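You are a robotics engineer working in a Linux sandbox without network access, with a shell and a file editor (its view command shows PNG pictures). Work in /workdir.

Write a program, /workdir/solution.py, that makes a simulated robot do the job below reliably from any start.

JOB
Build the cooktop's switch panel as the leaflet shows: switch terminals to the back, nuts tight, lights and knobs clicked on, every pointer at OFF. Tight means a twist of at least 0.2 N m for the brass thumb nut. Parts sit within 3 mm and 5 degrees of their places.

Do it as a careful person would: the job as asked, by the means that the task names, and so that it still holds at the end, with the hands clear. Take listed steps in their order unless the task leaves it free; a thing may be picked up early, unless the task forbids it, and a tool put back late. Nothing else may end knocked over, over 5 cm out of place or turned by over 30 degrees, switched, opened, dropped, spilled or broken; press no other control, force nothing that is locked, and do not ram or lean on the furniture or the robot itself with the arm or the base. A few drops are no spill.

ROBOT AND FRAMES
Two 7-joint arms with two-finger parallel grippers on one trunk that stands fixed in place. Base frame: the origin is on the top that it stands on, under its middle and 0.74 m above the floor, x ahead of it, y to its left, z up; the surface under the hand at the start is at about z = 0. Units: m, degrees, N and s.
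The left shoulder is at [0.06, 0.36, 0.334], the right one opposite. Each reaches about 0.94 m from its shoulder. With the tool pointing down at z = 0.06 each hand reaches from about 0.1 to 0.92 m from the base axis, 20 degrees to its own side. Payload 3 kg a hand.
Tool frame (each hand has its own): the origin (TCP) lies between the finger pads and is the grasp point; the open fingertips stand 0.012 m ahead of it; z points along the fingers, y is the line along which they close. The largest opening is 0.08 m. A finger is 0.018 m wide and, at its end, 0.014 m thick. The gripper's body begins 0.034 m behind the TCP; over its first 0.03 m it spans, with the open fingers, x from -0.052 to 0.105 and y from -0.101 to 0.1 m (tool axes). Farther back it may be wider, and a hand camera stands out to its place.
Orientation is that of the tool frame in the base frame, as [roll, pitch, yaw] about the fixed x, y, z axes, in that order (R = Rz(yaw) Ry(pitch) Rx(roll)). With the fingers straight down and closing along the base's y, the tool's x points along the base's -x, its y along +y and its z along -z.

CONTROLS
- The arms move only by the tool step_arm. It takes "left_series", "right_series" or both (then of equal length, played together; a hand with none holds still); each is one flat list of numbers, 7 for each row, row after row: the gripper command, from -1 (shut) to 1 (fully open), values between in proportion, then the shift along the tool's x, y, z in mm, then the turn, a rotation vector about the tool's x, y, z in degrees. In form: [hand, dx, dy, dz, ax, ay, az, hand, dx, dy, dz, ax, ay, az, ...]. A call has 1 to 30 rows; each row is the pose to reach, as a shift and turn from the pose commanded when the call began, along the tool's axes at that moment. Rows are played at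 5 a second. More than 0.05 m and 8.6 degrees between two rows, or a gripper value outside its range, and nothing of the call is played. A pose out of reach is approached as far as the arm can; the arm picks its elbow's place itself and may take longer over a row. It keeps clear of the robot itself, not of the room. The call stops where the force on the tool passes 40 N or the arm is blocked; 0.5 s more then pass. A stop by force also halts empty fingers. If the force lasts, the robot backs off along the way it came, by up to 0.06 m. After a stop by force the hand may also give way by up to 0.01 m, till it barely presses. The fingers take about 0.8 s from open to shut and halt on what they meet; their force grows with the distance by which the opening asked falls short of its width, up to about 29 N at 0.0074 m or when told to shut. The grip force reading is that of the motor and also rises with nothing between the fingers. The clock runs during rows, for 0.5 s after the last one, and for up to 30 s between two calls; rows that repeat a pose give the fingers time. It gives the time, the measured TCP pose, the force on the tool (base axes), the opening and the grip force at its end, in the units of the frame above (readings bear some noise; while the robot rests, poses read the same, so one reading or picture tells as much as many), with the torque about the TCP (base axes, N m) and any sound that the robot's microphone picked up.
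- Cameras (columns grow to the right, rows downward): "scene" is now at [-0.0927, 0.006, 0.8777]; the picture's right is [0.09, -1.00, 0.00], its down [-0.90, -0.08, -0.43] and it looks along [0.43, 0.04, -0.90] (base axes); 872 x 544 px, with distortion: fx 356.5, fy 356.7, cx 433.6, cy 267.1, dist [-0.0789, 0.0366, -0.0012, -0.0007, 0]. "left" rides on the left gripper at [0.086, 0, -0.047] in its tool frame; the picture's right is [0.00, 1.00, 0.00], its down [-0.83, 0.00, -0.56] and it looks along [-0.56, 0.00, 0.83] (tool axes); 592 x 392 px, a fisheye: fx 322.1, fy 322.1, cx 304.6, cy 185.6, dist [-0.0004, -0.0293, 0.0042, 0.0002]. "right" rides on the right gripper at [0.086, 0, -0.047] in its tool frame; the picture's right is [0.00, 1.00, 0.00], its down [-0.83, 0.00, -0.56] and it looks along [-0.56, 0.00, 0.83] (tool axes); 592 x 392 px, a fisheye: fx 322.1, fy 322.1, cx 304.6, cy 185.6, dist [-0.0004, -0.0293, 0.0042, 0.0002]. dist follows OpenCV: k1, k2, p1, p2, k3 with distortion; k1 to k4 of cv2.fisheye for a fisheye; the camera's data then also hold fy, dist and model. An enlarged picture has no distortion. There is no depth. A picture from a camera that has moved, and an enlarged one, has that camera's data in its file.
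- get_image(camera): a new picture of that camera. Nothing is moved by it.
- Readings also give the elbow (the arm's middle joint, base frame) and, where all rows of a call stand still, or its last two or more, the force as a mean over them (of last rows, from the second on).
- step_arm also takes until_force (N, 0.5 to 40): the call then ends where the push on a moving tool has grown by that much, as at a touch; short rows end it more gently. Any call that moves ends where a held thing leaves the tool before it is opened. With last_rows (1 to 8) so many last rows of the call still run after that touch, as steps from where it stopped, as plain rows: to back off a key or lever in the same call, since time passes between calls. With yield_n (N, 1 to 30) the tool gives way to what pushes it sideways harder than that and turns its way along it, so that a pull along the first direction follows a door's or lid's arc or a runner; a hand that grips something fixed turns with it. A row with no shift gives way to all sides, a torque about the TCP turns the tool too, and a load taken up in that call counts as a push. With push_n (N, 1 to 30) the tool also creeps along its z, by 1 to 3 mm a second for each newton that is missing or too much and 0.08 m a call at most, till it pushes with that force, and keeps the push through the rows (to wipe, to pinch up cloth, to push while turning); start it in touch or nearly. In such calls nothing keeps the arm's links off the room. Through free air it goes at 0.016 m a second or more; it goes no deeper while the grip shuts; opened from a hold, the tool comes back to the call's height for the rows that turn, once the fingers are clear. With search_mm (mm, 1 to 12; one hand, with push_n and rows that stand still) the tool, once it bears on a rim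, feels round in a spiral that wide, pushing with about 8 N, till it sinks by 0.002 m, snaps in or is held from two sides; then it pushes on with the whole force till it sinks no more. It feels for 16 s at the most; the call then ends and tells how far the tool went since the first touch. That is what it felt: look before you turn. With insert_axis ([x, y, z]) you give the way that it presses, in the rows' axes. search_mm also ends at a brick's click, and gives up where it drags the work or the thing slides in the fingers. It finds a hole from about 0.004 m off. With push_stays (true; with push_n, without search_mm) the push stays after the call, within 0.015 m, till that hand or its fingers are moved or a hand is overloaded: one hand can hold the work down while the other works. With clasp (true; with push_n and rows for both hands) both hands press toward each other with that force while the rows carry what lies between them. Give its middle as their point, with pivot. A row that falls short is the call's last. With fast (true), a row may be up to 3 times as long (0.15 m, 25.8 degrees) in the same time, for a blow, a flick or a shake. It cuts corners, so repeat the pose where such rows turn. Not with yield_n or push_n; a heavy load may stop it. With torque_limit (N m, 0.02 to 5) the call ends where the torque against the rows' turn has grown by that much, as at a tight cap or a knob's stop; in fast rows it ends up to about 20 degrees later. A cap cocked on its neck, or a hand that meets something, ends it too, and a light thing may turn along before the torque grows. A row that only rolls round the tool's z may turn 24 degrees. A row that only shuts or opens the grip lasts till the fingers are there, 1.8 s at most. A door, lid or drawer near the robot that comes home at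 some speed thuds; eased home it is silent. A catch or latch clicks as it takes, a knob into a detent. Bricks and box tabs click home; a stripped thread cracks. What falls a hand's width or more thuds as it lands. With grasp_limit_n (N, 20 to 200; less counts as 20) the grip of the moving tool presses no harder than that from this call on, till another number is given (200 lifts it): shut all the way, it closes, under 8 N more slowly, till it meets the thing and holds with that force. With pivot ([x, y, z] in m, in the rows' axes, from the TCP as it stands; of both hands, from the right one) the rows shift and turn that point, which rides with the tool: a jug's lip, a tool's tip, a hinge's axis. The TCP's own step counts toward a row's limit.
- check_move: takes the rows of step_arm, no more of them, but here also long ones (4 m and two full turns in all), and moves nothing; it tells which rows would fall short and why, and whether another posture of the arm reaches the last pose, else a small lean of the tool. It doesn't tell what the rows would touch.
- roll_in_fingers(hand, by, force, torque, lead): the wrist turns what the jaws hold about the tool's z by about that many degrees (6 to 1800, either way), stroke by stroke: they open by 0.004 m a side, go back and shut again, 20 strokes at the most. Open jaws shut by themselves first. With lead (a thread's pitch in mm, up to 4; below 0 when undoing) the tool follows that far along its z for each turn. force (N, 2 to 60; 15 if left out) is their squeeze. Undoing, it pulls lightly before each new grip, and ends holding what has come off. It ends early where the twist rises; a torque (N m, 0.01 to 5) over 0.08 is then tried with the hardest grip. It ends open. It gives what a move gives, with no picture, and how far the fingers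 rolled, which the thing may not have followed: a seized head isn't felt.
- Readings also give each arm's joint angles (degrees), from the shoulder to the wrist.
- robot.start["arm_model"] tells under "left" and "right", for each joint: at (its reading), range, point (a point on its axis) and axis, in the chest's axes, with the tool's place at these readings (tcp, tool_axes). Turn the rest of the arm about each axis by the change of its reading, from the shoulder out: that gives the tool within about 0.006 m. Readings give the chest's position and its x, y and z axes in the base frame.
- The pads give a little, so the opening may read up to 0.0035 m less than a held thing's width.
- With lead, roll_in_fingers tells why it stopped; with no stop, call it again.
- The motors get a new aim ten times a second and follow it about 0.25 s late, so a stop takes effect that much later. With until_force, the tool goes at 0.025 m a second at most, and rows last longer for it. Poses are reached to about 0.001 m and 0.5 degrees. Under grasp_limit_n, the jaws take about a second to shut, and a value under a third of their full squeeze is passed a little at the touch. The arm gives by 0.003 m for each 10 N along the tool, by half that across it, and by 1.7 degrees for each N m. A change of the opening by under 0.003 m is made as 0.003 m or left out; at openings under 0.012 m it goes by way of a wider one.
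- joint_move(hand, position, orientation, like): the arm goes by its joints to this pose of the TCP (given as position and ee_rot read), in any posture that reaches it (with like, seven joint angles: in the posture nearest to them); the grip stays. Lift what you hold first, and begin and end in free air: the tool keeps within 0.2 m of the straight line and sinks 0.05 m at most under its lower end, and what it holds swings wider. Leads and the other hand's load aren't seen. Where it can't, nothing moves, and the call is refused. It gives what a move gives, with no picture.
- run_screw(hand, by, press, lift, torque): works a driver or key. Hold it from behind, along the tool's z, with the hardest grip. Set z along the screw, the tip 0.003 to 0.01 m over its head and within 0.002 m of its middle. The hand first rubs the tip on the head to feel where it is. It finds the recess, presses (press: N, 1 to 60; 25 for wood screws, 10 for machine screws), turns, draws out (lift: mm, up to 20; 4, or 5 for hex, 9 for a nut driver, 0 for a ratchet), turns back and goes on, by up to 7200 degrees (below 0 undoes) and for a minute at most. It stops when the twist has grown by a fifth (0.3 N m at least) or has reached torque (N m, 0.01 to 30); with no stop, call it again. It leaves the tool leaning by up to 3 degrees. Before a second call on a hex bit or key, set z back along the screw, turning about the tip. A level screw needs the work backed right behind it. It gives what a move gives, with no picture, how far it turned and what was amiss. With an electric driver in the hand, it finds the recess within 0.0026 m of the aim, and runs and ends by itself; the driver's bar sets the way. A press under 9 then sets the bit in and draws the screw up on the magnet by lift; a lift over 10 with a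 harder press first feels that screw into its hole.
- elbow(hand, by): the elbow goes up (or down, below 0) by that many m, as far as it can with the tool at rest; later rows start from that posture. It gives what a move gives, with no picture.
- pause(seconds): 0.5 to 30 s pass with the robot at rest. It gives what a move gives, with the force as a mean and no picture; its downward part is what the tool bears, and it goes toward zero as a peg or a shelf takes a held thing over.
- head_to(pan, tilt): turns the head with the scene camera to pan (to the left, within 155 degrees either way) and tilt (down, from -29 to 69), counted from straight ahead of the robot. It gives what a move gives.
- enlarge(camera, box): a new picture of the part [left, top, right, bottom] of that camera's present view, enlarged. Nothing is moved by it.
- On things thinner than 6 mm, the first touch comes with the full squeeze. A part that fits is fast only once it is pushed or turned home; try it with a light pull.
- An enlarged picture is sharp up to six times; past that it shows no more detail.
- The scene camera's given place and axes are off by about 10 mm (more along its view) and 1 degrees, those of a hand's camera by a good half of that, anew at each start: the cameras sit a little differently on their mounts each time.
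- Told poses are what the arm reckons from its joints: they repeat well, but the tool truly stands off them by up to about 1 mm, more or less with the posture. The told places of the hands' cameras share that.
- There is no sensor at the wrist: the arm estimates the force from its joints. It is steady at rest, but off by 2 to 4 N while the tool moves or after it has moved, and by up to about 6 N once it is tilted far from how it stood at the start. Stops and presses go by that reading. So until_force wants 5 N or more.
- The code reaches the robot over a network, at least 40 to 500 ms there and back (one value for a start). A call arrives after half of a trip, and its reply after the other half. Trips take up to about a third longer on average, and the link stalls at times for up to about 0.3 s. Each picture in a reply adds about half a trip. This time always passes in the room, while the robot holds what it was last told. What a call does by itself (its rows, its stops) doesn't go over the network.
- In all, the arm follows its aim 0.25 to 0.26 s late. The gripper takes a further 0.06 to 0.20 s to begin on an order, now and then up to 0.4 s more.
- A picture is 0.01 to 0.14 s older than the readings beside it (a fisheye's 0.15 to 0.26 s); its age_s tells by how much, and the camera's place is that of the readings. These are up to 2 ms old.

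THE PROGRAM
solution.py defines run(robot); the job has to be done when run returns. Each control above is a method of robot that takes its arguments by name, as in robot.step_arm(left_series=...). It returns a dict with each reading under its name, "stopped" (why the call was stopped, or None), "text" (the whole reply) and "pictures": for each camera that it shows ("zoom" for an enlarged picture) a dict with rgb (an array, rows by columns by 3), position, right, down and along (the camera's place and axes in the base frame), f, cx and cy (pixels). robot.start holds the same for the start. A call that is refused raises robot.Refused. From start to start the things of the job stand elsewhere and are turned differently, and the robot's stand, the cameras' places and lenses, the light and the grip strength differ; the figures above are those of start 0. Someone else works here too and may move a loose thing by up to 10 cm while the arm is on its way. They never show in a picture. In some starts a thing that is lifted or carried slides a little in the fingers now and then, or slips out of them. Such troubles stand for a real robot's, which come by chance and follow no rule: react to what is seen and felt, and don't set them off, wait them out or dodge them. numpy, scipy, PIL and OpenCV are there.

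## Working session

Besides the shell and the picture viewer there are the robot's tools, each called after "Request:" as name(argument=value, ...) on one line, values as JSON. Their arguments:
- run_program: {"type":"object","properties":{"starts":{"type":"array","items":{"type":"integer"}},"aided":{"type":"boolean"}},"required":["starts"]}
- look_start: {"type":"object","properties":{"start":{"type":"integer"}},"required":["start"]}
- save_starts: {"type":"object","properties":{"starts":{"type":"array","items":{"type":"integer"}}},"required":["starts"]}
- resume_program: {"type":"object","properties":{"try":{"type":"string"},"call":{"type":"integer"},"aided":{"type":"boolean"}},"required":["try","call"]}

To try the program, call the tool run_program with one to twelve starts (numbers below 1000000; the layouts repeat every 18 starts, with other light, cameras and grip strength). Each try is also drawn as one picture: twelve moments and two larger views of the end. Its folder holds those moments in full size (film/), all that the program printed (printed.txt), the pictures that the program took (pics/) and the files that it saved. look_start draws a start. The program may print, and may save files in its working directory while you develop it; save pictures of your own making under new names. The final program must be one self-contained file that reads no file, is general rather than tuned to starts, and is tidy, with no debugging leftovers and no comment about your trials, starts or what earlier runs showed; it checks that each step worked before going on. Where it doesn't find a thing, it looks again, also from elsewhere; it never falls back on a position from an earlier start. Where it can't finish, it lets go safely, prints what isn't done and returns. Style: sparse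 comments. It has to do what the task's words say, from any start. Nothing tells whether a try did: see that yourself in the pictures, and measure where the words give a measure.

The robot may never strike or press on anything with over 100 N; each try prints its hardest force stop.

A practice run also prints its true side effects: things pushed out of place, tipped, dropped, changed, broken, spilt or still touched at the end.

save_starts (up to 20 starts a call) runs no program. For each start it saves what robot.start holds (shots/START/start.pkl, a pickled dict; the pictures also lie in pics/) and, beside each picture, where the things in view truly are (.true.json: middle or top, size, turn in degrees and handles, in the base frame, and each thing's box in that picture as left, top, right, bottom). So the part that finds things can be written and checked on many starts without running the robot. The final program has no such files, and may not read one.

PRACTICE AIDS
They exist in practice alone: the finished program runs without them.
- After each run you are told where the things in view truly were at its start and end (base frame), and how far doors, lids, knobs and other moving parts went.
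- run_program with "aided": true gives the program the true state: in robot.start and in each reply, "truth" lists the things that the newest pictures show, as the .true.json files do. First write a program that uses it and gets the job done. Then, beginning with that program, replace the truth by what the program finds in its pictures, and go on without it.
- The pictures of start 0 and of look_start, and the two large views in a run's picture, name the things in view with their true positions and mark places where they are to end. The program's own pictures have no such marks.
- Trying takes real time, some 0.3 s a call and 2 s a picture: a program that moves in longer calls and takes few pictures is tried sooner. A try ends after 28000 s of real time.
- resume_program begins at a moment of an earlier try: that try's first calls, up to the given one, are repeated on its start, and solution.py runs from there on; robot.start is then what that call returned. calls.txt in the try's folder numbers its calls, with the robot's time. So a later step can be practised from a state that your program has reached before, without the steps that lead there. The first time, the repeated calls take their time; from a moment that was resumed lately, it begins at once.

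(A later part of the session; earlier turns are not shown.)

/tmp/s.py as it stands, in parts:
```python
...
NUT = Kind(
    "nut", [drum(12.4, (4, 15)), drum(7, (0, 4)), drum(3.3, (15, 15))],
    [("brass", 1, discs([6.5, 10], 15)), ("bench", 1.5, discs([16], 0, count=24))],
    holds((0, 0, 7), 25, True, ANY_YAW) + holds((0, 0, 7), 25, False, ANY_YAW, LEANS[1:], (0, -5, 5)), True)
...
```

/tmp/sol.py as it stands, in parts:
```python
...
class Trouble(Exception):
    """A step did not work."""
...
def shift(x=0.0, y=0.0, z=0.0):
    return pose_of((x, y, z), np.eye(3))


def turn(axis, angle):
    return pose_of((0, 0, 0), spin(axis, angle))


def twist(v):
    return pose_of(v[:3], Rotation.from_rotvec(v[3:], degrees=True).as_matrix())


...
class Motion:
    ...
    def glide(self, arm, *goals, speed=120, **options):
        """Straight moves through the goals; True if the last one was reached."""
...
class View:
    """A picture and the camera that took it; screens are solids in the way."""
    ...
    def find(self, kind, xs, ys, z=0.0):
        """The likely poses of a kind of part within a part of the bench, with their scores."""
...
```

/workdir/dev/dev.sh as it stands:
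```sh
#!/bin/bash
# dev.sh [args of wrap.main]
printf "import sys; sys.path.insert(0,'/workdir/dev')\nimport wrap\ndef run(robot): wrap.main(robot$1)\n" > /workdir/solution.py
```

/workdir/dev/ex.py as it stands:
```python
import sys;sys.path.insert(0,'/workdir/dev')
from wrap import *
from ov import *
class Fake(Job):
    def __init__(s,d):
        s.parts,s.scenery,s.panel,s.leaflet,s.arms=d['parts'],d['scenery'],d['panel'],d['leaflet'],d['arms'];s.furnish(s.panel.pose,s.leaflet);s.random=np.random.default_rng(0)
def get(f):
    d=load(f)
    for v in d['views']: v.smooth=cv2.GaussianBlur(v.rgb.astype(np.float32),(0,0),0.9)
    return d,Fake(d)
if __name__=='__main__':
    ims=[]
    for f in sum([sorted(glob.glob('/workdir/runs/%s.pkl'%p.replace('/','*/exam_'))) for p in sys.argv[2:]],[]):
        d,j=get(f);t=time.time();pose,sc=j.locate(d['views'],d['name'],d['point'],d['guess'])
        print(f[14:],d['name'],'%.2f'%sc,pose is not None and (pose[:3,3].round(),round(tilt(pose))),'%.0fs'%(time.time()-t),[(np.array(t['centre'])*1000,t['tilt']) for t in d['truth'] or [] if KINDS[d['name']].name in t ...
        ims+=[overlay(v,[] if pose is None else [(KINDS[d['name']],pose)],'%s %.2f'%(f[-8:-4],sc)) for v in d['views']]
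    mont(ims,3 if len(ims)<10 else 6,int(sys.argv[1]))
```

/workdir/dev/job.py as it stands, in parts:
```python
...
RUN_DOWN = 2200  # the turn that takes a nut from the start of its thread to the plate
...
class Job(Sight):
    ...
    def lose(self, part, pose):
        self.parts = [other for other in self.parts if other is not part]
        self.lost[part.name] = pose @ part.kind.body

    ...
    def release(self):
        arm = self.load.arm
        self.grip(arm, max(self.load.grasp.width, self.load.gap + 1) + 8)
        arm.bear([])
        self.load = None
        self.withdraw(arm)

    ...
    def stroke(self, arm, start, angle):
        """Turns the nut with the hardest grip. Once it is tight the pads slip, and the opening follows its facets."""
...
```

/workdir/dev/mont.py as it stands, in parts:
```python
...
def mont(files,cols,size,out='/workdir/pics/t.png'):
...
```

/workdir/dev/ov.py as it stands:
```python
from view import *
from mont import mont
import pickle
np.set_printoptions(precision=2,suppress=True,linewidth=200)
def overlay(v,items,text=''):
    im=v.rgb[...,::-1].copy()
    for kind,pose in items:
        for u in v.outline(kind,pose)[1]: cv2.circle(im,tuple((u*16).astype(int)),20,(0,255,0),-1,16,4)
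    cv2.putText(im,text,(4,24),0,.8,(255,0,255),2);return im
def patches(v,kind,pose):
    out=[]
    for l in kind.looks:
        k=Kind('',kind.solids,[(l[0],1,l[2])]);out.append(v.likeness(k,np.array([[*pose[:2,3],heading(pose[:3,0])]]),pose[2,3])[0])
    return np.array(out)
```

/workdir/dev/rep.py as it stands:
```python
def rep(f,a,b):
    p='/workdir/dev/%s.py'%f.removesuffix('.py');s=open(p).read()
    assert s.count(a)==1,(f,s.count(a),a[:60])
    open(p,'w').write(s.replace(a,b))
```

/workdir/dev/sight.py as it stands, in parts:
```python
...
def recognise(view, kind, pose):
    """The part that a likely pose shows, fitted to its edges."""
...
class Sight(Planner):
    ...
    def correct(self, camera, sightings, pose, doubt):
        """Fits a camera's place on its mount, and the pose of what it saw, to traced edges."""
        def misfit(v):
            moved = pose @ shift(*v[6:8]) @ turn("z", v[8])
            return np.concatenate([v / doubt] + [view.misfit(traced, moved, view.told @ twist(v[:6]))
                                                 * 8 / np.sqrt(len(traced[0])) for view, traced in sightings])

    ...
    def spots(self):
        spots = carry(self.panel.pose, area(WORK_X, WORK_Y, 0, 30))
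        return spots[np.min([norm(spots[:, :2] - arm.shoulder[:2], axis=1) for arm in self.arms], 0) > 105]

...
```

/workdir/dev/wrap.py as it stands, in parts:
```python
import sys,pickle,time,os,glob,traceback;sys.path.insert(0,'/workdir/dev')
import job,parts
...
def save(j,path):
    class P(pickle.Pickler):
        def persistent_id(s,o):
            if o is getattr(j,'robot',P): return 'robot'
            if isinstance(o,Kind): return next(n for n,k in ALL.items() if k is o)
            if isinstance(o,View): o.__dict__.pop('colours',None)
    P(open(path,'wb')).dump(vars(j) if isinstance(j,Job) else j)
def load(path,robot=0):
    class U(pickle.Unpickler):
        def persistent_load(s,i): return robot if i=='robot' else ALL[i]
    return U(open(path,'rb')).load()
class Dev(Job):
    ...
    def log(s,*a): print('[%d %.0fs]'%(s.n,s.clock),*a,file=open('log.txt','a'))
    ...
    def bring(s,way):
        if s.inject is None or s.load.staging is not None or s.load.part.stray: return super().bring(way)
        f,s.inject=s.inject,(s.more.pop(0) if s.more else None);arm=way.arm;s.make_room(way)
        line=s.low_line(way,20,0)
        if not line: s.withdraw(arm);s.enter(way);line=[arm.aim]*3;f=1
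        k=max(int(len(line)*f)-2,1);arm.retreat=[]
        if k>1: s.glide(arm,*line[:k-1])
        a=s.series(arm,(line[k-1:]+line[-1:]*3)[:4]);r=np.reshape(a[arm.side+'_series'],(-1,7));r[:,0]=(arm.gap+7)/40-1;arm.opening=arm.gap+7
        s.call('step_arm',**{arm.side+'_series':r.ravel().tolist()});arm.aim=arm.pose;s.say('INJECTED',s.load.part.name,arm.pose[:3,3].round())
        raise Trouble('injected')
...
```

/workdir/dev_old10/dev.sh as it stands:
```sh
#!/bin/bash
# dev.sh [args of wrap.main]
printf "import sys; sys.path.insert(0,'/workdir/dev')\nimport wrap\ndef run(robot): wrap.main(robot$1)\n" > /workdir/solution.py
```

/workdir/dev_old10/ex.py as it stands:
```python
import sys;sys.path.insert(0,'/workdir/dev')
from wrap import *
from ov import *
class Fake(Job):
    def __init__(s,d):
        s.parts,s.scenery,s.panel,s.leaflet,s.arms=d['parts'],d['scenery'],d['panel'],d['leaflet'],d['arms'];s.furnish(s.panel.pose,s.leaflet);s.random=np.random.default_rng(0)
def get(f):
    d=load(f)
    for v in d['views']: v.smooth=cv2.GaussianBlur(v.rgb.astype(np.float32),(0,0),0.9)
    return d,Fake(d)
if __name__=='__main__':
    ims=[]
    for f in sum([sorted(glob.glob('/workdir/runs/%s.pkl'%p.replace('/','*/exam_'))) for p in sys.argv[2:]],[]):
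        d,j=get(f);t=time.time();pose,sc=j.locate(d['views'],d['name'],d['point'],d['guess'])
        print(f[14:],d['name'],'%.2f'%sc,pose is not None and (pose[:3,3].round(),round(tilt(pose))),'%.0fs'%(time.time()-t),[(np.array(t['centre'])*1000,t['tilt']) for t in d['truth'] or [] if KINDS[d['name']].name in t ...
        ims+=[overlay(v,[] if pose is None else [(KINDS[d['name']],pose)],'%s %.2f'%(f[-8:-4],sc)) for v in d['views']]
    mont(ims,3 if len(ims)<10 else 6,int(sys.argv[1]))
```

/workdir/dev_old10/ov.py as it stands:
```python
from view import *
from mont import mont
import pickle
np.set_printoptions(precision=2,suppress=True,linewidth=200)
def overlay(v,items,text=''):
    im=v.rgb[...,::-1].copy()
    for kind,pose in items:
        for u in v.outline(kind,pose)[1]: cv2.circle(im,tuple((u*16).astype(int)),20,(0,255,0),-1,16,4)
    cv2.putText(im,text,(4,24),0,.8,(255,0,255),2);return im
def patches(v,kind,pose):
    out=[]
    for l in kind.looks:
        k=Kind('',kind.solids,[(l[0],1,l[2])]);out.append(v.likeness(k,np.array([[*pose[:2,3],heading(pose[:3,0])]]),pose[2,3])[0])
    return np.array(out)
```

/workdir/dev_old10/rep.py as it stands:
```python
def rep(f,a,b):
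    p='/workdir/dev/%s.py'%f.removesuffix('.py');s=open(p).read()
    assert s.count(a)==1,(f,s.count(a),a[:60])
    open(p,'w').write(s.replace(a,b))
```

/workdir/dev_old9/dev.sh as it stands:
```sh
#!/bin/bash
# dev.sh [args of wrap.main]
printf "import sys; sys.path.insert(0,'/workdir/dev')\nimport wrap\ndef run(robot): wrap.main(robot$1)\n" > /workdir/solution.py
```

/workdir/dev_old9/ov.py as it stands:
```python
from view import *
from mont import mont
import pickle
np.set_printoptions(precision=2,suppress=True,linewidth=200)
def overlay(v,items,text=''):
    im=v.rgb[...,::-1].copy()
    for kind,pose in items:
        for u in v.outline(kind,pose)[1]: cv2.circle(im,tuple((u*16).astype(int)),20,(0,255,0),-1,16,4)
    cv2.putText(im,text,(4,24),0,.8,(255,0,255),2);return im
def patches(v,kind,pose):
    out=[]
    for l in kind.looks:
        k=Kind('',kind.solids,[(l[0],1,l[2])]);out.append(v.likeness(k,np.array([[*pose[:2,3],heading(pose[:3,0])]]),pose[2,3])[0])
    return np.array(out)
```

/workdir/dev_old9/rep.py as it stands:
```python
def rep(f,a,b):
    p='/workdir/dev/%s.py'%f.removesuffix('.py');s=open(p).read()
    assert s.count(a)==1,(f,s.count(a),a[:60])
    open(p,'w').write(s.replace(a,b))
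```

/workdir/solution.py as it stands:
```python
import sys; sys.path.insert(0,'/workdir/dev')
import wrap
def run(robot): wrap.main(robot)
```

View /workdir/pics/t.png

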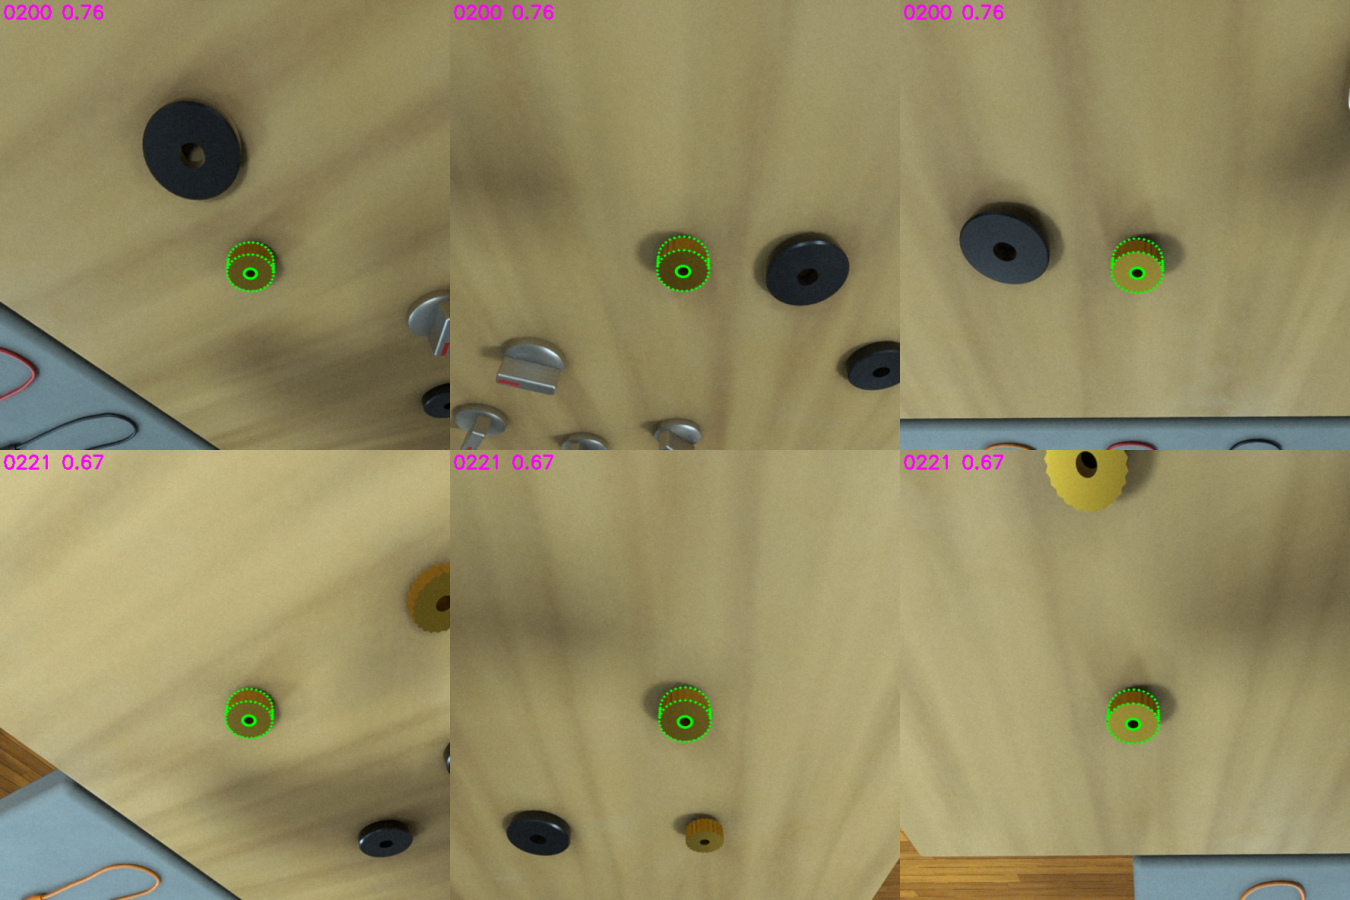

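```bash
cd /workdir; ls shots | tr '\n' ' '; ls shots/0 shots/0/pics; ls runs | tr '\n' ' ' | tail -c 600; cat > /tmp/c.py <<'E'
import glob,cv2,numpy as np,re,sys
def mode(f):
    im=cv2.GaussianBlur(cv2.imread(f)[...,::-1].astype(np.float32),(0,0),.9)
    r,g,b=np.log(im+6).transpose(2,0,1);a,b=r-g,g-b
    ok=(b>.15)&(g>3.7)
    H,ea,eb=np.histogram2d(a[ok],b[ok],[np.arange(-.2,.8,.01),np.arange(0,1.4,.01)])
    H=cv2.GaussianBlur(H,(0,0),2);i,j=np.unravel_index(H.argmax(),H.shape)
    return ea[i],eb[j]
seen={}
for d in sorted(glob.glob('/workdir/runs/*')+glob.glob('/workdir/shots/*')):
    n=int(re.findall(r'\d+$',d)[0]) if re.findall(r'\d+$',d) else None
    if n in seen or not glob.glob(d+'/pics/000_left.png'): continue
    seen[n]=[mode(d+'/pics/000_%s.png'%c) for c in('scene','left','right')]
for n in sorted(seen): print(n,np.round(np.ravel(seen[n]),2))
E
python /tmp/c.py
```

```text
0 1 10 11 12 13 14 15 16 17 2 3 4 5 6 7 8 9 shots/0:
pics
start.pkl

shots/0/pics:
000_left.json
000_left.png
000_left.true.json
000_right.json
000_right.png
000_right.true.json
000_scene.json
000_scene.png
000_scene.true.json
1 032_start2 032_start4 032_start6 033_start6 034_start0 035_start0 035_start1 036_start0 037_start0 037_start1 038_start12 038_start8 039_start0 039_start8 040_start8 041_start3 041_start8 042_start14 042_start8 043_start23 043_start32 044_start13 044_start23 045_start13 046_start13 047_start13 047_start5 048_start4 048_start5 049_start4 050_start4 051_start1 051_start2 051_start4 051_start5 052_start21 052_start24 052_start25 052_start26 052_start27 052_start28 053_start26 054_start26 055_start28 056_start26 057_start29 057_start30 057_start33 057_start34 057_start35 057_start44 057_start46 0 [0.25 0.43 0.25 0.47 0.25 0.45]
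1 [0.24 0.46 0.26 0.48 0.26 0.46]
2 [0.22 0.46 0.29 0.49 0.28 0.48]
3 [0.28 0.48 0.27 0.51 0.27 0.48]
4 [0.25 0.47 0.32 0.51 0.27 0.46]
5 [0.3  0.5  0.3  0.5  0.23 0.45]
6 [0.22 0.45 0.28 0.47 0.25 0.47]
7 [0.28 0.48 0.27 0.48 0.28 0.46]
8 [0.3  0.53 0.27 0.49 0.3  0.52]
9 [0.27 0.48 0.28 0.48 0.23 0.45]
10 [0.31 0.52 0.27 0.48 0.29 0.48]
11 [0.27 0.49 0.28 0.5  0.28 0.48]
12 [0.25 0.48 0.29 0.5  0.27 0.46]
13 [0.31 0.52 0.27 0.51 0.26 0.48]
14 [0.27 0.47 0.22 0.47 0.27 0.48]
15 [0.23 0.46 0.27 0.48 0.23 0.47]
16 [0.23 0.46 0.26 0.5  0.26 0.46]
17 [0.25 0.48 0.25 0.46 0.27 0.46]
21 [0.27 0.46 0.25 0.46 0.28 0.48]
23 [0.28 0.45 0.26 0.47 0.26 0.45]
24 [0.22 0.43 0.26 0.43 0.23 0.43]
25 [0.31 0.5  0.33 0.53 0.29 0.47]
26 [0.33 0.53 0.32 0.51 0.32 0.53]
27 [0.27 0.5  0.28 0.47 0.29 0.52]
28 [0.28 0.46 0.23 0.43 0.24 0.44]
29 [0.19 0.42 0.26 0.44 0.08 0.35]
30 [0.22 0.46 0.27 0.48 0.26 0.49]
32 [0.23 0.45 0.33 0.5  0.24 0.45]
33 [0.26 0.45 0.26 0.47 0.26 0.46]
34 [0.24 0.46 0.26 0.46 0.23 0.44]
35 [0.23 0.45 0.24 0.45 0.25 0.47]
44 [0.24 0.43 0.28 0.45 0.24 0.45]
46 [0.29 0.5  0.28 0.47 0.29 0.5 ]
```

Request:
save_starts(starts=[1000,1001,1002,1003,1004,1005,1006,1007,1008,1009,1010,1011,1012,1013,1014,1015,1016,1017,1018,1019])

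```text
shots/1000: start.pkl, pics/000_scene.true.json, pics/000_right.true.json, pics/000_left.true.json
shots/1001: start.pkl, pics/000_scene.true.json, pics/000_right.true.json, pics/000_left.true.json
shots/1002: start.pkl, pics/000_scene.true.json, pics/000_right.true.json, pics/000_left.true.json
shots/1003: start.pkl, pics/000_scene.true.json, pics/000_right.true.json, pics/000_left.true.json
shots/1004: start.pkl, pics/000_scene.true.json, pics/000_right.true.json, pics/000_left.true.json
shots/1005: start.pkl, pics/000_scene.true.json, pics/000_right.true.json, pics/000_left.true.json
shots/1006: start.pkl, pics/000_scene.true.json, pics/000_right.true.json, pics/000_left.true.json
shots/1007: start.pkl, pics/000_scene.true.json, pics/000_right.true.json, pics/000_left.true.json
shots/1008: start.pkl, pics/000_scene.true.json, pics/000_right.true.json, pics/000_left.true.json
shots/1009: start.pkl, pics/000_scene.true.json, pics/000_right.true.json, pics/000_left.true.json
shots/1010: start.pkl, pics/000_scene.true.json, pics/000_right.true.json, pics/000_left.true.json
shots/1011: start.pkl, pics/000_scene.true.json, pics/000_right.true.json, pics/000_left.true.json
shots/1012: start.pkl, pics/000_scene.true.json, pics/000_right.true.json, pics/000_left.true.json
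shots/1013: start.pkl, pics/000_scene.true.json, pics/000_right.true.json, pics/000_left.true.json
shots/1014: start.pkl, pics/000_scene.true.json, pics/000_right.true.json, pics/000_left.true.json
shots/1015: start.pkl, pics/000_scene.true.json, pics/000_right.true.json, pics/000_left.true.json
shots/1016: start.pkl, pics/000_scene.true.json, pics/000_right.true.json, pics/000_left.true.json
shots/1017: start.pkl, pics/000_scene.true.json, pics/000_right.true.json, pics/000_left.true.json
shots/1018: start.pkl, pics/000_scene.true.json, pics/000_right.true.json, pics/000_left.true.json
shots/1019: start.pkl, pics/000_scene.true.json, pics/000_right.true.json, pics/000_left.true.json
```

Request:
save_starts(starts=[1020,1021,1022,1023,1024,1025,1026,1027,1028,1029,1030,1031,1032,1033,1034,1035,1036,1037,1038,1039])

```text
shots/1020: start.pkl, pics/000_scene.true.json, pics/000_right.true.json, pics/000_left.true.json
shots/1021: start.pkl, pics/000_scene.true.json, pics/000_right.true.json, pics/000_left.true.json
shots/1022: start.pkl, pics/000_scene.true.json, pics/000_right.true.json, pics/000_left.true.json
shots/1023: start.pkl, pics/000_scene.true.json, pics/000_right.true.json, pics/000_left.true.json
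shots/1024: start.pkl, pics/000_scene.true.json, pics/000_right.true.json, pics/000_left.true.json
shots/1025: start.pkl, pics/000_scene.true.json, pics/000_right.true.json, pics/000_left.true.json
shots/1026: start.pkl, pics/000_scene.true.json, pics/000_right.true.json, pics/000_left.true.json
shots/1027: start.pkl, pics/000_scene.true.json, pics/000_right.true.json, pics/000_left.true.json
shots/1028: start.pkl, pics/000_scene.true.json, pics/000_right.true.json, pics/000_left.true.json
shots/1029: start.pkl, pics/000_scene.true.json, pics/000_right.true.json, pics/000_left.true.json
shots/1030: start.pkl, pics/000_scene.true.json, pics/000_right.true.json, pics/000_left.true.json
shots/1031: start.pkl, pics/000_scene.true.json, pics/000_right.true.json, pics/000_left.true.json
shots/1032: start.pkl, pics/000_scene.true.json, pics/000_right.true.json, pics/000_left.true.json
shots/1033: start.pkl, pics/000_scene.true.json, pics/000_right.true.json, pics/000_left.true.json
shots/1034: start.pkl, pics/000_scene.true.json, pics/000_right.true.json, pics/000_left.true.json
shots/1035: start.pkl, pics/000_scene.true.json, pics/000_right.true.json, pics/000_left.true.json
shots/1036: start.pkl, pics/000_scene.true.json, pics/000_right.true.json, pics/000_left.true.json
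shots/1037: start.pkl, pics/000_scene.true.json, pics/000_right.true.json, pics/000_left.true.json
shots/1038: start.pkl, pics/000_scene.true.json, pics/000_right.true.json, pics/000_left.true.json
shots/1039: start.pkl, pics/000_scene.true.json, pics/000_right.true.json, pics/000_left.true.json
```

Request:
save_starts(starts=[1040,1041,1042,1043,1044,1045,1046,1047,1048,1049,1050,1051,1052,1053,1054,1055,1056,1057,1058,1059])

```text
shots/1040: start.pkl, pics/000_scene.true.json, pics/000_right.true.json, pics/000_left.true.json
shots/1041: start.pkl, pics/000_scene.true.json, pics/000_right.true.json, pics/000_left.true.json
shots/1042: start.pkl, pics/000_scene.true.json, pics/000_right.true.json, pics/000_left.true.json
shots/1043: start.pkl, pics/000_scene.true.json, pics/000_right.true.json, pics/000_left.true.json
shots/1044: start.pkl, pics/000_scene.true.json, pics/000_right.true.json, pics/000_left.true.json
shots/1045: start.pkl, pics/000_scene.true.json, pics/000_right.true.json, pics/000_left.true.json
shots/1046: start.pkl, pics/000_scene.true.json, pics/000_right.true.json, pics/000_left.true.json
shots/1047: start.pkl, pics/000_scene.true.json, pics/000_right.true.json, pics/000_left.true.json
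shots/1048: start.pkl, pics/000_scene.true.json, pics/000_right.true.json, pics/000_left.true.json
shots/1049: start.pkl, pics/000_scene.true.json, pics/000_right.true.json, pics/000_left.true.json
shots/1050: start.pkl, pics/000_scene.true.json, pics/000_right.true.json, pics/000_left.true.json
shots/1051: start.pkl, pics/000_scene.true.json, pics/000_right.true.json, pics/000_left.true.json
shots/1052: start.pkl, pics/000_scene.true.json, pics/000_right.true.json, pics/000_left.true.json
shots/1053: start.pkl, pics/000_scene.true.json, pics/000_right.true.json, pics/000_left.true.json
shots/1054: start.pkl, pics/000_scene.true.json, pics/000_right.true.json, pics/000_left.true.json
shots/1055: start.pkl, pics/000_scene.true.json, pics/000_right.true.json, pics/000_left.true.json
shots/1056: start.pkl, pics/000_scene.true.json, pics/000_right.true.json, pics/000_left.true.json
shots/1057: start.pkl, pics/000_scene.true.json, pics/000_right.true.json, pics/000_left.true.json
shots/1058: start.pkl, pics/000_scene.true.json, pics/000_right.true.json, pics/000_left.true.json
shots/1059: start.pkl, pics/000_scene.true.json, pics/000_right.true.json, pics/000_left.true.json
```

```bash
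cd /workdir; cat > /tmp/c.py <<'E'
import glob,cv2,numpy as np,re,sys
def stats(f):
    raw=cv2.imread(f)[...,::-1].astype(np.float32)
    im=cv2.GaussianBlur(raw,(0,0),.9)
    r,g,b=np.log(im+6).transpose(2,0,1);a,b=r-g,g-b
    ok=(b>.1)&(g>3)
    H,ea,eb=np.histogram2d(a[ok],b[ok],[np.arange(-.2,.8,.01),np.arange(0,1.4,.01)])
    H=cv2.GaussianBlur(H,(0,0),2);i,j=np.unravel_index(H.argmax(),H.shape)
    w=(abs(a-ea[i])<.08)&(abs(b-eb[j])<.12)
    hp=(raw-cv2.GaussianBlur(raw,(0,0),1.5))[...,1]
    big=(im-cv2.GaussianBlur(raw,(0,0),4))[...,1]
    return ea[i],eb[j],np.median(im[...,1][w]),np.median(abs(hp[w]))*1.5,np.percentile(abs(hp),99.5)/np.percentile(abs(big),99.5),w.mean()
seen={}
for d in sorted(glob.glob('/workdir/runs/*')+glob.glob('/workdir/shots/*')):
    n=int(re.findall(r'\d+$',d)[0]) if re.findall(r'\d+$',d) else None
    if n in seen or not glob.glob(d+'/pics/000_left.png'): continue
    seen[n]=[stats(d+'/pics/000_%s.png'%c) for c in('scene','left','right')]
N=sorted(seen);A=np.array([seen[n] for n in N]);np.set_printoptions(precision=2,suppress=True,linewidth=200)
for k,name in enumerate('a b level grain sharp share'.split()):
    for cams,t in(([0],'scene'),([1,2],'hand')):
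        v=A[:,cams,k];o=np.argsort(v.ravel());f=lambda i:'%d%s:%.2f'%(N[i//len(cams)],'slr'[cams[i%len(cams)]],v.ravel()[i])
        print(name,t,'med %.2f'%np.median(v),[f(i) for i in o[:4]],[f(i) for i in o[-4:]])
E
python /tmp/c.py
```

```text
a scene med 0.26 ['1007s:0.02', '27s:0.06', '8s:0.09', '1048s:0.09'] ['1003s:0.31', '13s:0.31', '25s:0.31', '1037s:0.31']
a hand med 0.25 ['3l:0.06', '16l:0.06', '1027r:0.06', '1038r:0.06'] ['1036l:0.31', '26r:0.32', '1041l:0.33', '1046r:0.34']
b scene med 0.47 ['5s:0.11', '27s:0.11', '1028s:0.11', '1013s:0.11'] ['1017s:0.50', '46s:0.50', '1034s:0.51', '13s:0.52']
b hand med 0.45 ['5l:0.10', '1008l:0.10', '1048l:0.10', '1031l:0.10'] ['1040l:0.52', '1037l:0.52', '1041l:0.52', '26r:0.53']
level scene med 103.01 ['1010s:83.09', '1000s:83.86', '15s:88.13', '29s:88.32'] ['27s:129.55', '1049s:131.58', '1007s:149.17', '1048s:155.71']
level hand med 103.53 ['1041l:48.06', '1010l:65.76', '1028l:67.14', '10l:67.32'] ['1038l:148.32', '1006r:152.58', '1035r:192.54', '1013l:195.41']
grain scene med 1.70 ['1007s:1.06', '1048s:1.09', '1009s:1.09', '1002s:1.13'] ['44s:2.68', '6s:2.71', '1019s:2.75', '1024s:2.78']
grain hand med 1.53 ['1004l:0.74', '1r:0.75', '1010l:0.77', '17r:0.78'] ['1017l:3.19', '1050l:3.35', '3l:3.41', '1008l:3.47']
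sharp scene med 1.00 ['1047s:0.72', '0s:0.72', '1009s:0.73', '32s:0.73'] ['1004s:1.13', '1s:1.13', '1043s:1.14', '1036s:1.14']
sharp hand med 0.68 ['1002l:0.49', '1031l:0.49', '1022l:0.51', '1003r:0.52'] ['1050r:0.97', '1043r:0.97', '1006r:1.00', '1036l:1.03']
share scene med 0.25 ['44s:0.18', '1027s:0.19', '0s:0.19', '7s:0.19'] ['1048s:0.52', '1035s:0.53', '1007s:0.56', '27s:0.58']
share hand med 0.43 ['1047l:0.17', '1030r:0.20', '1020l:0.22', '1002l:0.24'] ['3l:0.76', '1049l:0.77', '1031l:0.77', '5l:0.78']
```

```bash
cd /workdir; sed -i 's/ok=(b>.1)&(g>3)/ok=(b>.24)\&(g>3)/' /tmp/c.py; python /tmp/c.py | head -6
```

```text
a scene med 0.26 ['29s:0.19', '2s:0.22', '24s:0.22', '6s:0.22'] ['1037s:0.31', '1028s:0.32', '26s:0.33', '1035s:0.36']
a hand med 0.26 ['29r:0.08', '1007r:0.17', '1039r:0.19', '1012r:0.22'] ['1013r:0.34', '1046r:0.34', '1001l:0.35', '1026l:0.37']
b scene med 0.47 ['1009s:0.41', '29s:0.42', '1016s:0.42', '0s:0.43'] ['26s:0.53', '8s:0.53', '1035s:0.53', '1048s:0.53']
b hand med 0.47 ['29r:0.35', '1007r:0.39', '1000r:0.42', '1012r:0.42'] ['1001l:0.53', '25l:0.53', '1028l:0.53', '1026l:0.55']
level scene med 102.29 ['1010s:83.09', '1000s:83.86', '15s:88.13', '29s:88.32'] ['17s:121.14', '1031s:124.98', '1006s:126.98', '1049s:131.58']
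level hand med 99.60 ['1041l:48.06', '1028l:55.66', '1010l:65.76', '10l:67.32'] ['1028r:134.01', '1036r:135.29', '1009r:141.56', '1035r:192.54']
```

```bash
cd /workdir; python - <<'E'
import sys;sys.path.insert(0,'/workdir/dev')
from rep import rep
rep('view','''    @functools.cached_property
    def colours(self):
        """How much each pixel is of each colour, judged against the bench's wood."""
        red, green, blue = np.log(self.smooth + 6).transpose(2, 0, 1)
        a, b = red - green, green - blue
        woody = (a > 0.12) & (a < 0.45) & (b > 0.3) & (b < 0.85)
        a0, b0 = (float(np.median(np.r_[c[woody], [usual] * 3000])) for c, usual in ((a, 0.27), (b, 0.55)))
        a, b = a - a0, b - b0
''','''    def hues(self):
        """The logarithms of red over green and of green over blue."""
        return -np.diff(np.log(self.smooth + 6), axis=2)

    def wood_hue(self, guess, window):
        hues = self.hues()
        woody = (abs(hues - guess - (0, 0.4 * window[1])) < window).all(2)
        return np.median(np.vstack([hues[woody], np.tile(guess, (3000, 1))]), 0).astype(np.float32)

    @functools.cached_property
    def cast(self):
        """The hue of the bench's wood in this camera."""
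        return self.wood_hue(self.wood_hue((0.25, 0.45), (0.27, 0.35)), (0.1, 0.15))

    @functools.cached_property
    def colours(self):
        """How much each pixel is of each colour, judged against the bench's wood."""
        a, b = (self.hues() - self.wood_hue(self.cast, (0.16, 0.28))).transpose(2, 0, 1)
        green = np.log(self.smooth[..., 1] + 6)
''')
rep('sight','''        view.pose, view.postures = view.told @ twist(self.errors[camera]), [arm.joints for arm in self.arms]
''','''        view.pose, view.postures = view.told @ twist(self.errors[camera]), [arm.joints for arm in self.arms]
        view.cast = lens.cast
''')
rep('core','''    def glide(self, arm, *goals, speed=120, **options):''','''    def glide(self, arm, *goals, speed=120, within=3, **options):''')
rep('core','''reply["stopped"] or length > 3 or angle > 2.5''','''reply["stopped"] or length > within or angle > 2.5''')
rep('job','''self.glide(arm, pose, torque_limit=0.8)''','''self.glide(arm, pose, within=8, torque_limit=0.8)''')
rep('job','''        arm.retreat = way.poses[:1]
        for i in range(int(1.4 * RUN_DOWN / angle)):
            start = shift(z=-min(self.turned / 360, step.stop)) @ way.poses[1]
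            if not self.glide(arm, start, speed=120 if i else 30):
                raise Trouble(f"the fingers did not get round {step}")
            self.stroke(arm, start, angle)
''','''        arm.retreat, centred = way.poses[:1], way.poses[1]
        for i in range(int(1.4 * RUN_DOWN / angle)):
            start = shift(z=-min(self.turned / 360, step.stop)) @ centred
            if not self.glide(arm, start, speed=120 if i else 30):
                raise Trouble(f"the fingers did not get round {step}")
            self.stroke(arm, start, angle)
            centred = shift(*0.5 * (arm.pose - start)[:2, 3]) @ centred
''')
rep('job','''        self.glide(arm, shift(z=12) @ arm.aim, speed=40)

''','''        if not self.glide(arm, shift(z=12) @ arm.aim, speed=40):
            self.barred.append(way)
            self.lose(part, part.pose)
            self.release()
            raise Trouble(f"the {part.name} did not come up")

''')
rep('job','''        usable = (room > 30) & (reach.min(0) > 220) & (norm(spots, axis=1) > 200)
''','''        usable = (room > 30) & (reach.min(0) > 220) & (norm(spots, axis=1) > 200) & (distance > 25)
''')
rep('job','''        cost = (0.3 * norm(spots[:, :2] - part.spot, axis=1) + 0.2 * norm(spots[:, :2] - self.panel.spot, axis=1)
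''','''        distance = norm(spots[:, :2] - part.spot, axis=1)
        cost = (0.3 * distance + 0.2 * norm(spots[:, :2] - self.panel.spot, axis=1)
''')
E
cat > /tmp/t3.py <<'E'
import sys;sys.path.insert(0,'/workdir/dev')
from wrap import *
from ex import get
import json
def V(f):
    v=View.__new__(View);v.rgb=cv2.imread(f)[...,::-1];v.smooth=cv2.GaussianBlur(v.rgb.astype(np.float32),(0,0),0.9);return v
for r in sorted(glob.glob('/workdir/runs/05[127]*')):
    st=load(r+'/state_00.pkl');print(r[14:],{k:v.cast.round(2).tolist().__repr__()[:0] or v.cast for k,v in st['lenses'].items()})
st=load('/workdir/runs/057_start29/state_05.pkl')
for f in ('0200','0221'):
    d,j=get('/workdir/runs/057_start29/exam_%s.pkl'%f)
    for v in d['views']:
        v.cast=st['lenses']['right'].cast;p=d['point']
        print([(round(s,2),round(recognise(v,NUT,h).score,2)) for s,h in v.find(NUT,(p[0]-40,p[0]+40),(p[1]-40,p[1]+40))])
E
python /tmp/t3.py 2>&1 | sed 's/array//g; s/, dtype=float32//g; s/np.float..//g'; grep "CHECKPOINT 5" runs/057_start34/log.txt runs/057_start29/log.txt | head -20 | awk -F: '!s[$1]++'
```

```text
051_start1 {'scene': ([0.25, 0.47]), 'right': ([0.24, 0.44]), 'left': ([0.24, 0.45])}
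051_start2 {'scene': ([0.22, 0.46]), 'right': ([0.28, 0.46])}
051_start4 {'scene': ([0.26, 0.47]), 'right': ([0.26, 0.45]), 'left': ([0.29, 0.47])}
051_start5 {'scene': ([0.3, 0.5]), 'right': ([0.22, 0.43]), 'left': ([0.26, 0.44])}
052_start21 {'scene': ([0.28, 0.47]), 'left': ([0.23, 0.41]), 'right': ([0.28, 0.45])}
052_start24 {'scene': ([0.22, 0.43]), 'left': ([0.24, 0.39]), 'right': ([0.23, 0.4 ])}
052_start25 {'scene': ([0.31, 0.5 ]), 'left': ([0.31, 0.5 ]), 'right': ([0.28, 0.45])}
052_start26 {'scene': ([0.34, 0.53]), 'left': ([0.29, 0.47]), 'right': ([0.31, 0.5 ])}
052_start27 {'scene': ([0.27, 0.51]), 'left': ([0.26, 0.44]), 'right': ([0.28, 0.49])}
052_start28 {'scene': ([0.29, 0.46]), 'right': ([0.24, 0.42]), 'left': ([0.2, 0.4])}
057_start29 {'scene': ([0.2 , 0.42]), 'right': ([0.07, 0.33]), 'left': ([0.22, 0.4 ])}
057_start30 {'scene': ([0.23, 0.46]), 'right': ([0.25, 0.47]), 'left': ([0.25, 0.45])}
057_start33 {'scene': ([0.26, 0.45]), 'right': ([0.25, 0.43])}
057_start34 {'scene': ([0.25, 0.47]), 'right': ([0.23, 0.42]), 'left': ([0.24, 0.43])}
057_start35 {'scene': ([0.24, 0.45]), 'right': ([0.24, 0.46]), 'left': ([0.22, 0.42])}
057_start44 {'scene': ([0.25, 0.44]), 'left': ([0.25, 0.42]), 'right': ([0.24, 0.43])}
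057_start46 {'scene': ([0.29, 0.49]), 'right': ([0.28, 0.47]), 'left': ([0.25, 0.44])}
[((1.0), (0.92))]
[((1.0), (0.91))]
[((1.0), (0.95))]
[((1.0), (0.92))]
[((1.0), (0.91))]
[((1.0), (0.92))]
runs/057_start34/log.txt:[169 273s] ## CHECKPOINT 5 call 169 22:11:39
runs/057_start29/log.txt:[188 312s] ## CHECKPOINT 5 call 188 22:13:09
```

```bash
cd /workdir; python - <<'E'
import sys;sys.path.insert(0,'/workdir/dev')
from rep import rep
rep('wrap','''    def recover(s):''','''    def correct(s,camera,sightings,pose,doubt):
        r=super().correct(camera,sightings,pose,doubt)
        if camera!='scene':
            import copy
            S=[(copy.copy(v),t) for v,t in sightings]
            for v,t in S: v.smooth=None
            save(dict(S=S,pose=r,error=s.errors[camera]),'cal_%s.pkl'%camera)
        return r
    def recover(s):''')
rep('ex',"v.smooth=cv2.GaussianBlur(v.rgb.astype(np.float32),(0,0),0.9)","v.smooth=cv2.GaussianBlur(v.rgb.astype(np.float32),(0,0),0.9)")
E
dev/dev.sh ",state='/workdir/runs/057_start34/state_05.pkl',last=7"
```

```text
(no output)
```

Request:
resume_program(try="057_start34", call=169, aided=true)

```text
start 34: the program ran to its end; ended at 773 s after 227 calls; force stops 0; side effects: none; picture: runs/061_start34/film.png
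truly, at the start (base frame, m): brown burner switch middle [0.225, 0.268, 0.026], turned 24.0 degrees; white burner switch middle [0.262, 0.367, 0.026], turned 30.0 degrees; brown burner switch middle [0.363, 0.289, 0.026], turned -81.0 degrees; white burner switch middle [0.389, 0.401, 0.026], turned -68.0 degrees; dial plate middle [0.421, 0.023, 0.018], turned -91.0 degrees; dial ring middle [0.156, 0.045, 0.005], turned 20.0 degrees; dial ring middle [0.11, -0.027, 0.005], turned 41.0 degrees; dial ring middle [0.377, -0.486, 0.005], turned 103.0 degrees; dial ring middle [0.302, -0.271, 0.005], turned -40.0 degrees; brass thumb nut middle [0.249, -0.466, 0.008], turned -70.0 degrees; brass thumb nut middle [0.316, -0.363, 0.008], turned -150.0 degrees; red pilot light middle [0.467, 0.31, 0.018], turned 95.0 degrees; orange pilot light middle [0.524, 0.177, 0.007], turned -154.0 degrees; burner knob middle [0.502, -0.102, 0.012], turned -52.0 degrees; burner knob middle [0.402, -0.218, 0.012], turned -132.0 degrees; burner knob middle [0.471, -0.211, 0.012], turned 47.0 degrees
truly, at the end (base frame, m): brown burner switch middle [0.307, 0.003, 0.041], turned -90.0 degrees; white burner switch middle [0.307, -0.064, 0.041], turned -89.0 degrees; brown burner switch middle [0.307, 0.134, 0.041], turned -89.0 degrees; white burner switch middle [0.308, 0.068, 0.041], turned -90.0 degrees; dial plate middle [0.302, 0.035, 0.043], turned -90.0 degrees; dial ring middle [0.156, 0.045, 0.005], turned 20.0 degrees; dial ring middle [0.11, -0.027, 0.005], turned 41.0 degrees; dial ring middle [0.377, -0.486, 0.005], turned 103.0 degrees; dial ring middle [0.302, -0.271, 0.005], turned -40.0 degrees; brass thumb nut middle [0.303, -0.117, 0.052], turned 120.0 degrees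; brass thumb nut middle [0.303, 0.187, 0.052], turned 81.0 degrees; red pilot light middle [0.467, 0.31, 0.018], turned 95.0 degrees; orange pilot light middle [0.524, 0.177, 0.007], turned -154.0 degrees; burner knob middle [0.502, -0.102, 0.012], turned -52.0 degrees; burner knob middle [0.402, -0.218, 0.012], turned -132.0 degrees; burner knob middle [0.471, -0.211, 0.012], turned 47.0 degrees
done at 772.8 []
```

```bash
cd /workdir; grep "torque_limit\|##" runs/058_start34/log.txt | sed -E 's/  */ /g; s/\[ /[/g; s/array//g; s/## //; s/step_arm//; s/.torque_limit.: 0.8//' | cut -c1-130 | head -48; dev/dev.sh ",last=0"
```

```text
grep: runs/058_start34/log.txt: No such file or directory
```

Request:
run_program(starts=[34], aided=true)

```text
start 34: the program ran to its end; ended at 94 s after 55 calls; force stops 0; side effects: none; picture: runs/062_start34/film.png
truly, at the start (base frame, m): brown burner switch middle [0.225, 0.268, 0.026], turned 24.0 degrees; white burner switch middle [0.262, 0.367, 0.026], turned 30.0 degrees; brown burner switch middle [0.363, 0.289, 0.026], turned -81.0 degrees; white burner switch middle [0.389, 0.401, 0.026], turned -68.0 degrees; dial plate middle [0.421, 0.023, 0.018], turned -91.0 degrees; dial ring middle [0.156, 0.045, 0.005], turned 20.0 degrees; dial ring middle [0.11, -0.027, 0.005], turned 41.0 degrees; dial ring middle [0.377, -0.486, 0.005], turned 103.0 degrees; dial ring middle [0.302, -0.271, 0.005], turned -40.0 degrees; brass thumb nut middle [0.249, -0.466, 0.008], turned -70.0 degrees; brass thumb nut middle [0.316, -0.363, 0.008], turned -150.0 degrees; red pilot light middle [0.467, 0.31, 0.018], turned 95.0 degrees; orange pilot light middle [0.524, 0.177, 0.007], turned -154.0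 degrees; burner knob middle [0.502, -0.102, 0.012], turned -52.0 degrees; burner knob middle [0.402, -0.218, 0.012], turned -132.0 degrees; burner knob middle [0.471, -0.211, 0.012], turned 47.0 degrees
truly, at the end (base frame, m): brown burner switch middle [0.225, 0.268, 0.026], turned 24.0 degrees; white burner switch middle [0.262, 0.367, 0.026], turned 30.0 degrees; brown burner switch middle [0.363, 0.289, 0.026], turned -81.0 degrees; white burner switch middle [0.389, 0.401, 0.026], turned -68.0 degrees; dial plate middle [0.421, 0.023, 0.018], turned -91.0 degrees; dial ring middle [0.156, 0.045, 0.005], turned 20.0 degrees; dial ring middle [0.11, -0.027, 0.005], turned 41.0 degrees; dial ring middle [0.377, -0.486, 0.005], turned 103.0 degrees; dial ring middle [0.302, -0.271, 0.005], turned -40.0 degrees; brass thumb nut middle [0.249, -0.466, 0.008], turned -70.0 degrees; brass thumb nut middle [0.316, -0.363, 0.008], turned -150.0 degrees; red pilot light middle [0.467, 0.31, 0.018], turned 95.0 degrees; orange pilot light middle [0.524, 0.177, 0.007], turned -154.0 degrees; burner knob middle [0.502, -0.102, 0.012], turned -52.0 degrees; burner knob middle [0.402, -0.218, 0.012], turned -132.0 degrees; burner knob middle [0.471, -0.211, 0.012], turned 47.0 degrees
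done at 94.4 []
```

```bash
cd /workdir; grep "torque_limit" runs/061_start34/log.txt | sed -E 's/  */ /g; s/\[ /[/g; s/array//g; s/## //; s/step_arm//; s/.torque_limit.: 0.8//' | cut -c1-90 | sed -n '1,8p;20,30p'; grep "CAL" runs/062_start34/log.txt; cat > /tmp/t4.py <<'E'
import sys;sys.path.insert(0,'/workdir/dev')
from wrap import *
from ov import *
for side in ('right','left'):
    d=load('/workdir/runs/062_start34/cal_%s.pkl'%side);ims=[]
    for v,t in d['S']:
        cam=v.told@twist(d['error']);m=v.misfit(t,d['pose'],cam)
        def f(x): return v.misfit(t,d['pose']@shift(*x[:2])@turn('z',x[2]),cam)
        x=least_squares(f,np.zeros(3)).x
        print(side,v.told[:3,3].round(),len(m),'%.2f'%t[4],'rms %.2f'%m.std(),x,'%.2f'%f(x).std())
        v.pose=cam;ims.append(overlay(v,[(PANEL,d['pose'])],''))
    if side=='right': mont(ims,4,440)
E
python /tmp/t4.py
```

```text
[195 326s]  r {} [304. 186.9 65.8] gap 24.6 F [4.8 -3.5 -0.8] Tz 0.0 
[199 337s]  r {} [303.1 187.4 65.2] gap 24.6 F [0.8 0.1 -2.3] Tz 0.01 
[203 347s]  r {} [303.8 187.1 65.5] gap 24.6 F [2.6 0.3 -1.1] Tz -0.06 
[207 356s]  r {} [303.5 187.1 64.8] gap 24.6 F [3.8 0.5 -2.2] Tz -0.03 
[211 366s]  r {} [303.9 186.8 64.4] gap 24.6 F [3.2 0.4 -0.3] Tz -0.05 
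[215 375s]  r {} [303.7 187.2 64.3] gap 24.6 F [4.3 0.5 -1.8] Tz 0.05 
[219 384s]  r {} [303.5 187.3 63.7] gap 24.6 F [4.3 0.3 -1.9] Tz 0.01 
[223 394s]  r {} [303.7 186.9 63.7] gap 24.6 F [4.1 -1.3 -0.5] Tz 0.03 
[271 511s]  r {} [303.5 187.5 61. ] gap 24.1 F [4.4 0.1 -2.2] Tz 0.15 
[272 512s]  r {} [303.5 187.3 61. ] gap 24.6 F [3.7 -0.5 -0.9] Tz 0.43 
[273 513s]  r {} [303.1 186.9 61. ] gap 24.1 F [4.6 -1.5 0.3] Tz 0.17 
[274 514s]  r {} [303.2 187.1 61. ] gap 24.6 F [3.2 -2.9 -1.2] Tz 0.21 
[275 516s]  r {} [302.4 187.1 61.2] gap 24.1 F [2.5 -2.8 -0.2] Tz 0.46 
[276 517s]  r {} [301.9 187.6 60.8] gap 24.6 F [3.4 -0.5 -1.5] Tz 0.18 
[277 518s]  r {} [301.9 188.1 60.8] gap 24.4 F [1.8 0.7 -2.1] Tz 0.54 
[309 571s]  r {} [304.3 -118. 65.6] gap 24.1 F [0.7 -6.7 0.9] Tz 0.1 
[313 581s]  r {} [303.8 -117.5 65.1] gap 24.1 F [-2.1 -2.9 -1.6] Tz 0.14 
[317 590s]  r {} [303.8 -117.2 65.4] gap 24.1 F [-3. -1.2 0.3] Tz 0.09 
[321 600s]  r {} [303.7 -117.2 65. ] gap 24.1 F [-0.3 -0.1 0.1] Tz -0.02 
[29 30s] ## CAL right [-2.96 -0.79  2.58 -0.55  0.51  0.26] [302.66  35.78   0.     0.     0.     0.02]
[50 65s] ## CAL left [ 0.31 -1.76 -9.02 -0.42 -0.08  0.1 ] [303.26  34.23   0.     0.     0.     0.18]
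right [304.  62. 342.] 974 0.85 rms 0.27 [-0.41 -0.02  0.15] 0.21
right [256.  97. 264.] 446 0.99 rms 0.21 [ 0.1  -0.05 -0.12] 0.16
right [261. -62. 184.] 572 0.87 rms 0.42 [-0.45  0.08  0.32] 0.20
right [302.  -7. 263.] 328 1.00 rms 0.25 [ 0.03  0.24 -0.13] 0.11
right [343.  55. 184.] 676 0.85 rms 0.25 [ 0.09 -0.26 -0.1 ] 0.19
right [345. -22. 263.] 440 0.94 rms 0.32 [ 0.07 -0.61 -0.04] 0.11
right [342.  77. 185.] 548 0.90 rms 0.21 [ 0.04  0.2  -0.04] 0.18
right [303. 138. 263.] 386 1.00 rms 0.21 [-0.12 -0.03  0.02] 0.18
left [282.  56. 343.] 975 0.85 rms 0.26 [-0.4  -0.34  0.17] 0.20
left [262.  90. 264.] 434 0.99 rms 0.38 [-0.26  0.41 -0.19] 0.12
left [263. -64. 185.] 558 0.90 rms 0.29 [-0.08  0.27  0.03] 0.24
left [304.  -8. 264.] 338 1.00 rms 0.22 [ 0.19  0.05 -0.02] 0.11
left [344.  52. 185.] 665 0.90 rms 0.25 [ 0.24 -0.01  0.12] 0.18
left [348. -24. 264.] 433 0.95 rms 0.17 [-0.12 -0.21 -0.05] 0.11
left [344.  75. 184.] 565 0.87 rms 0.22 [-0.05 -0.2  -0.09] 0.18
left [303. 136. 264.] 384 0.99 rms 0.27 [ 0.07 -0.3   0.14] 0.14
```

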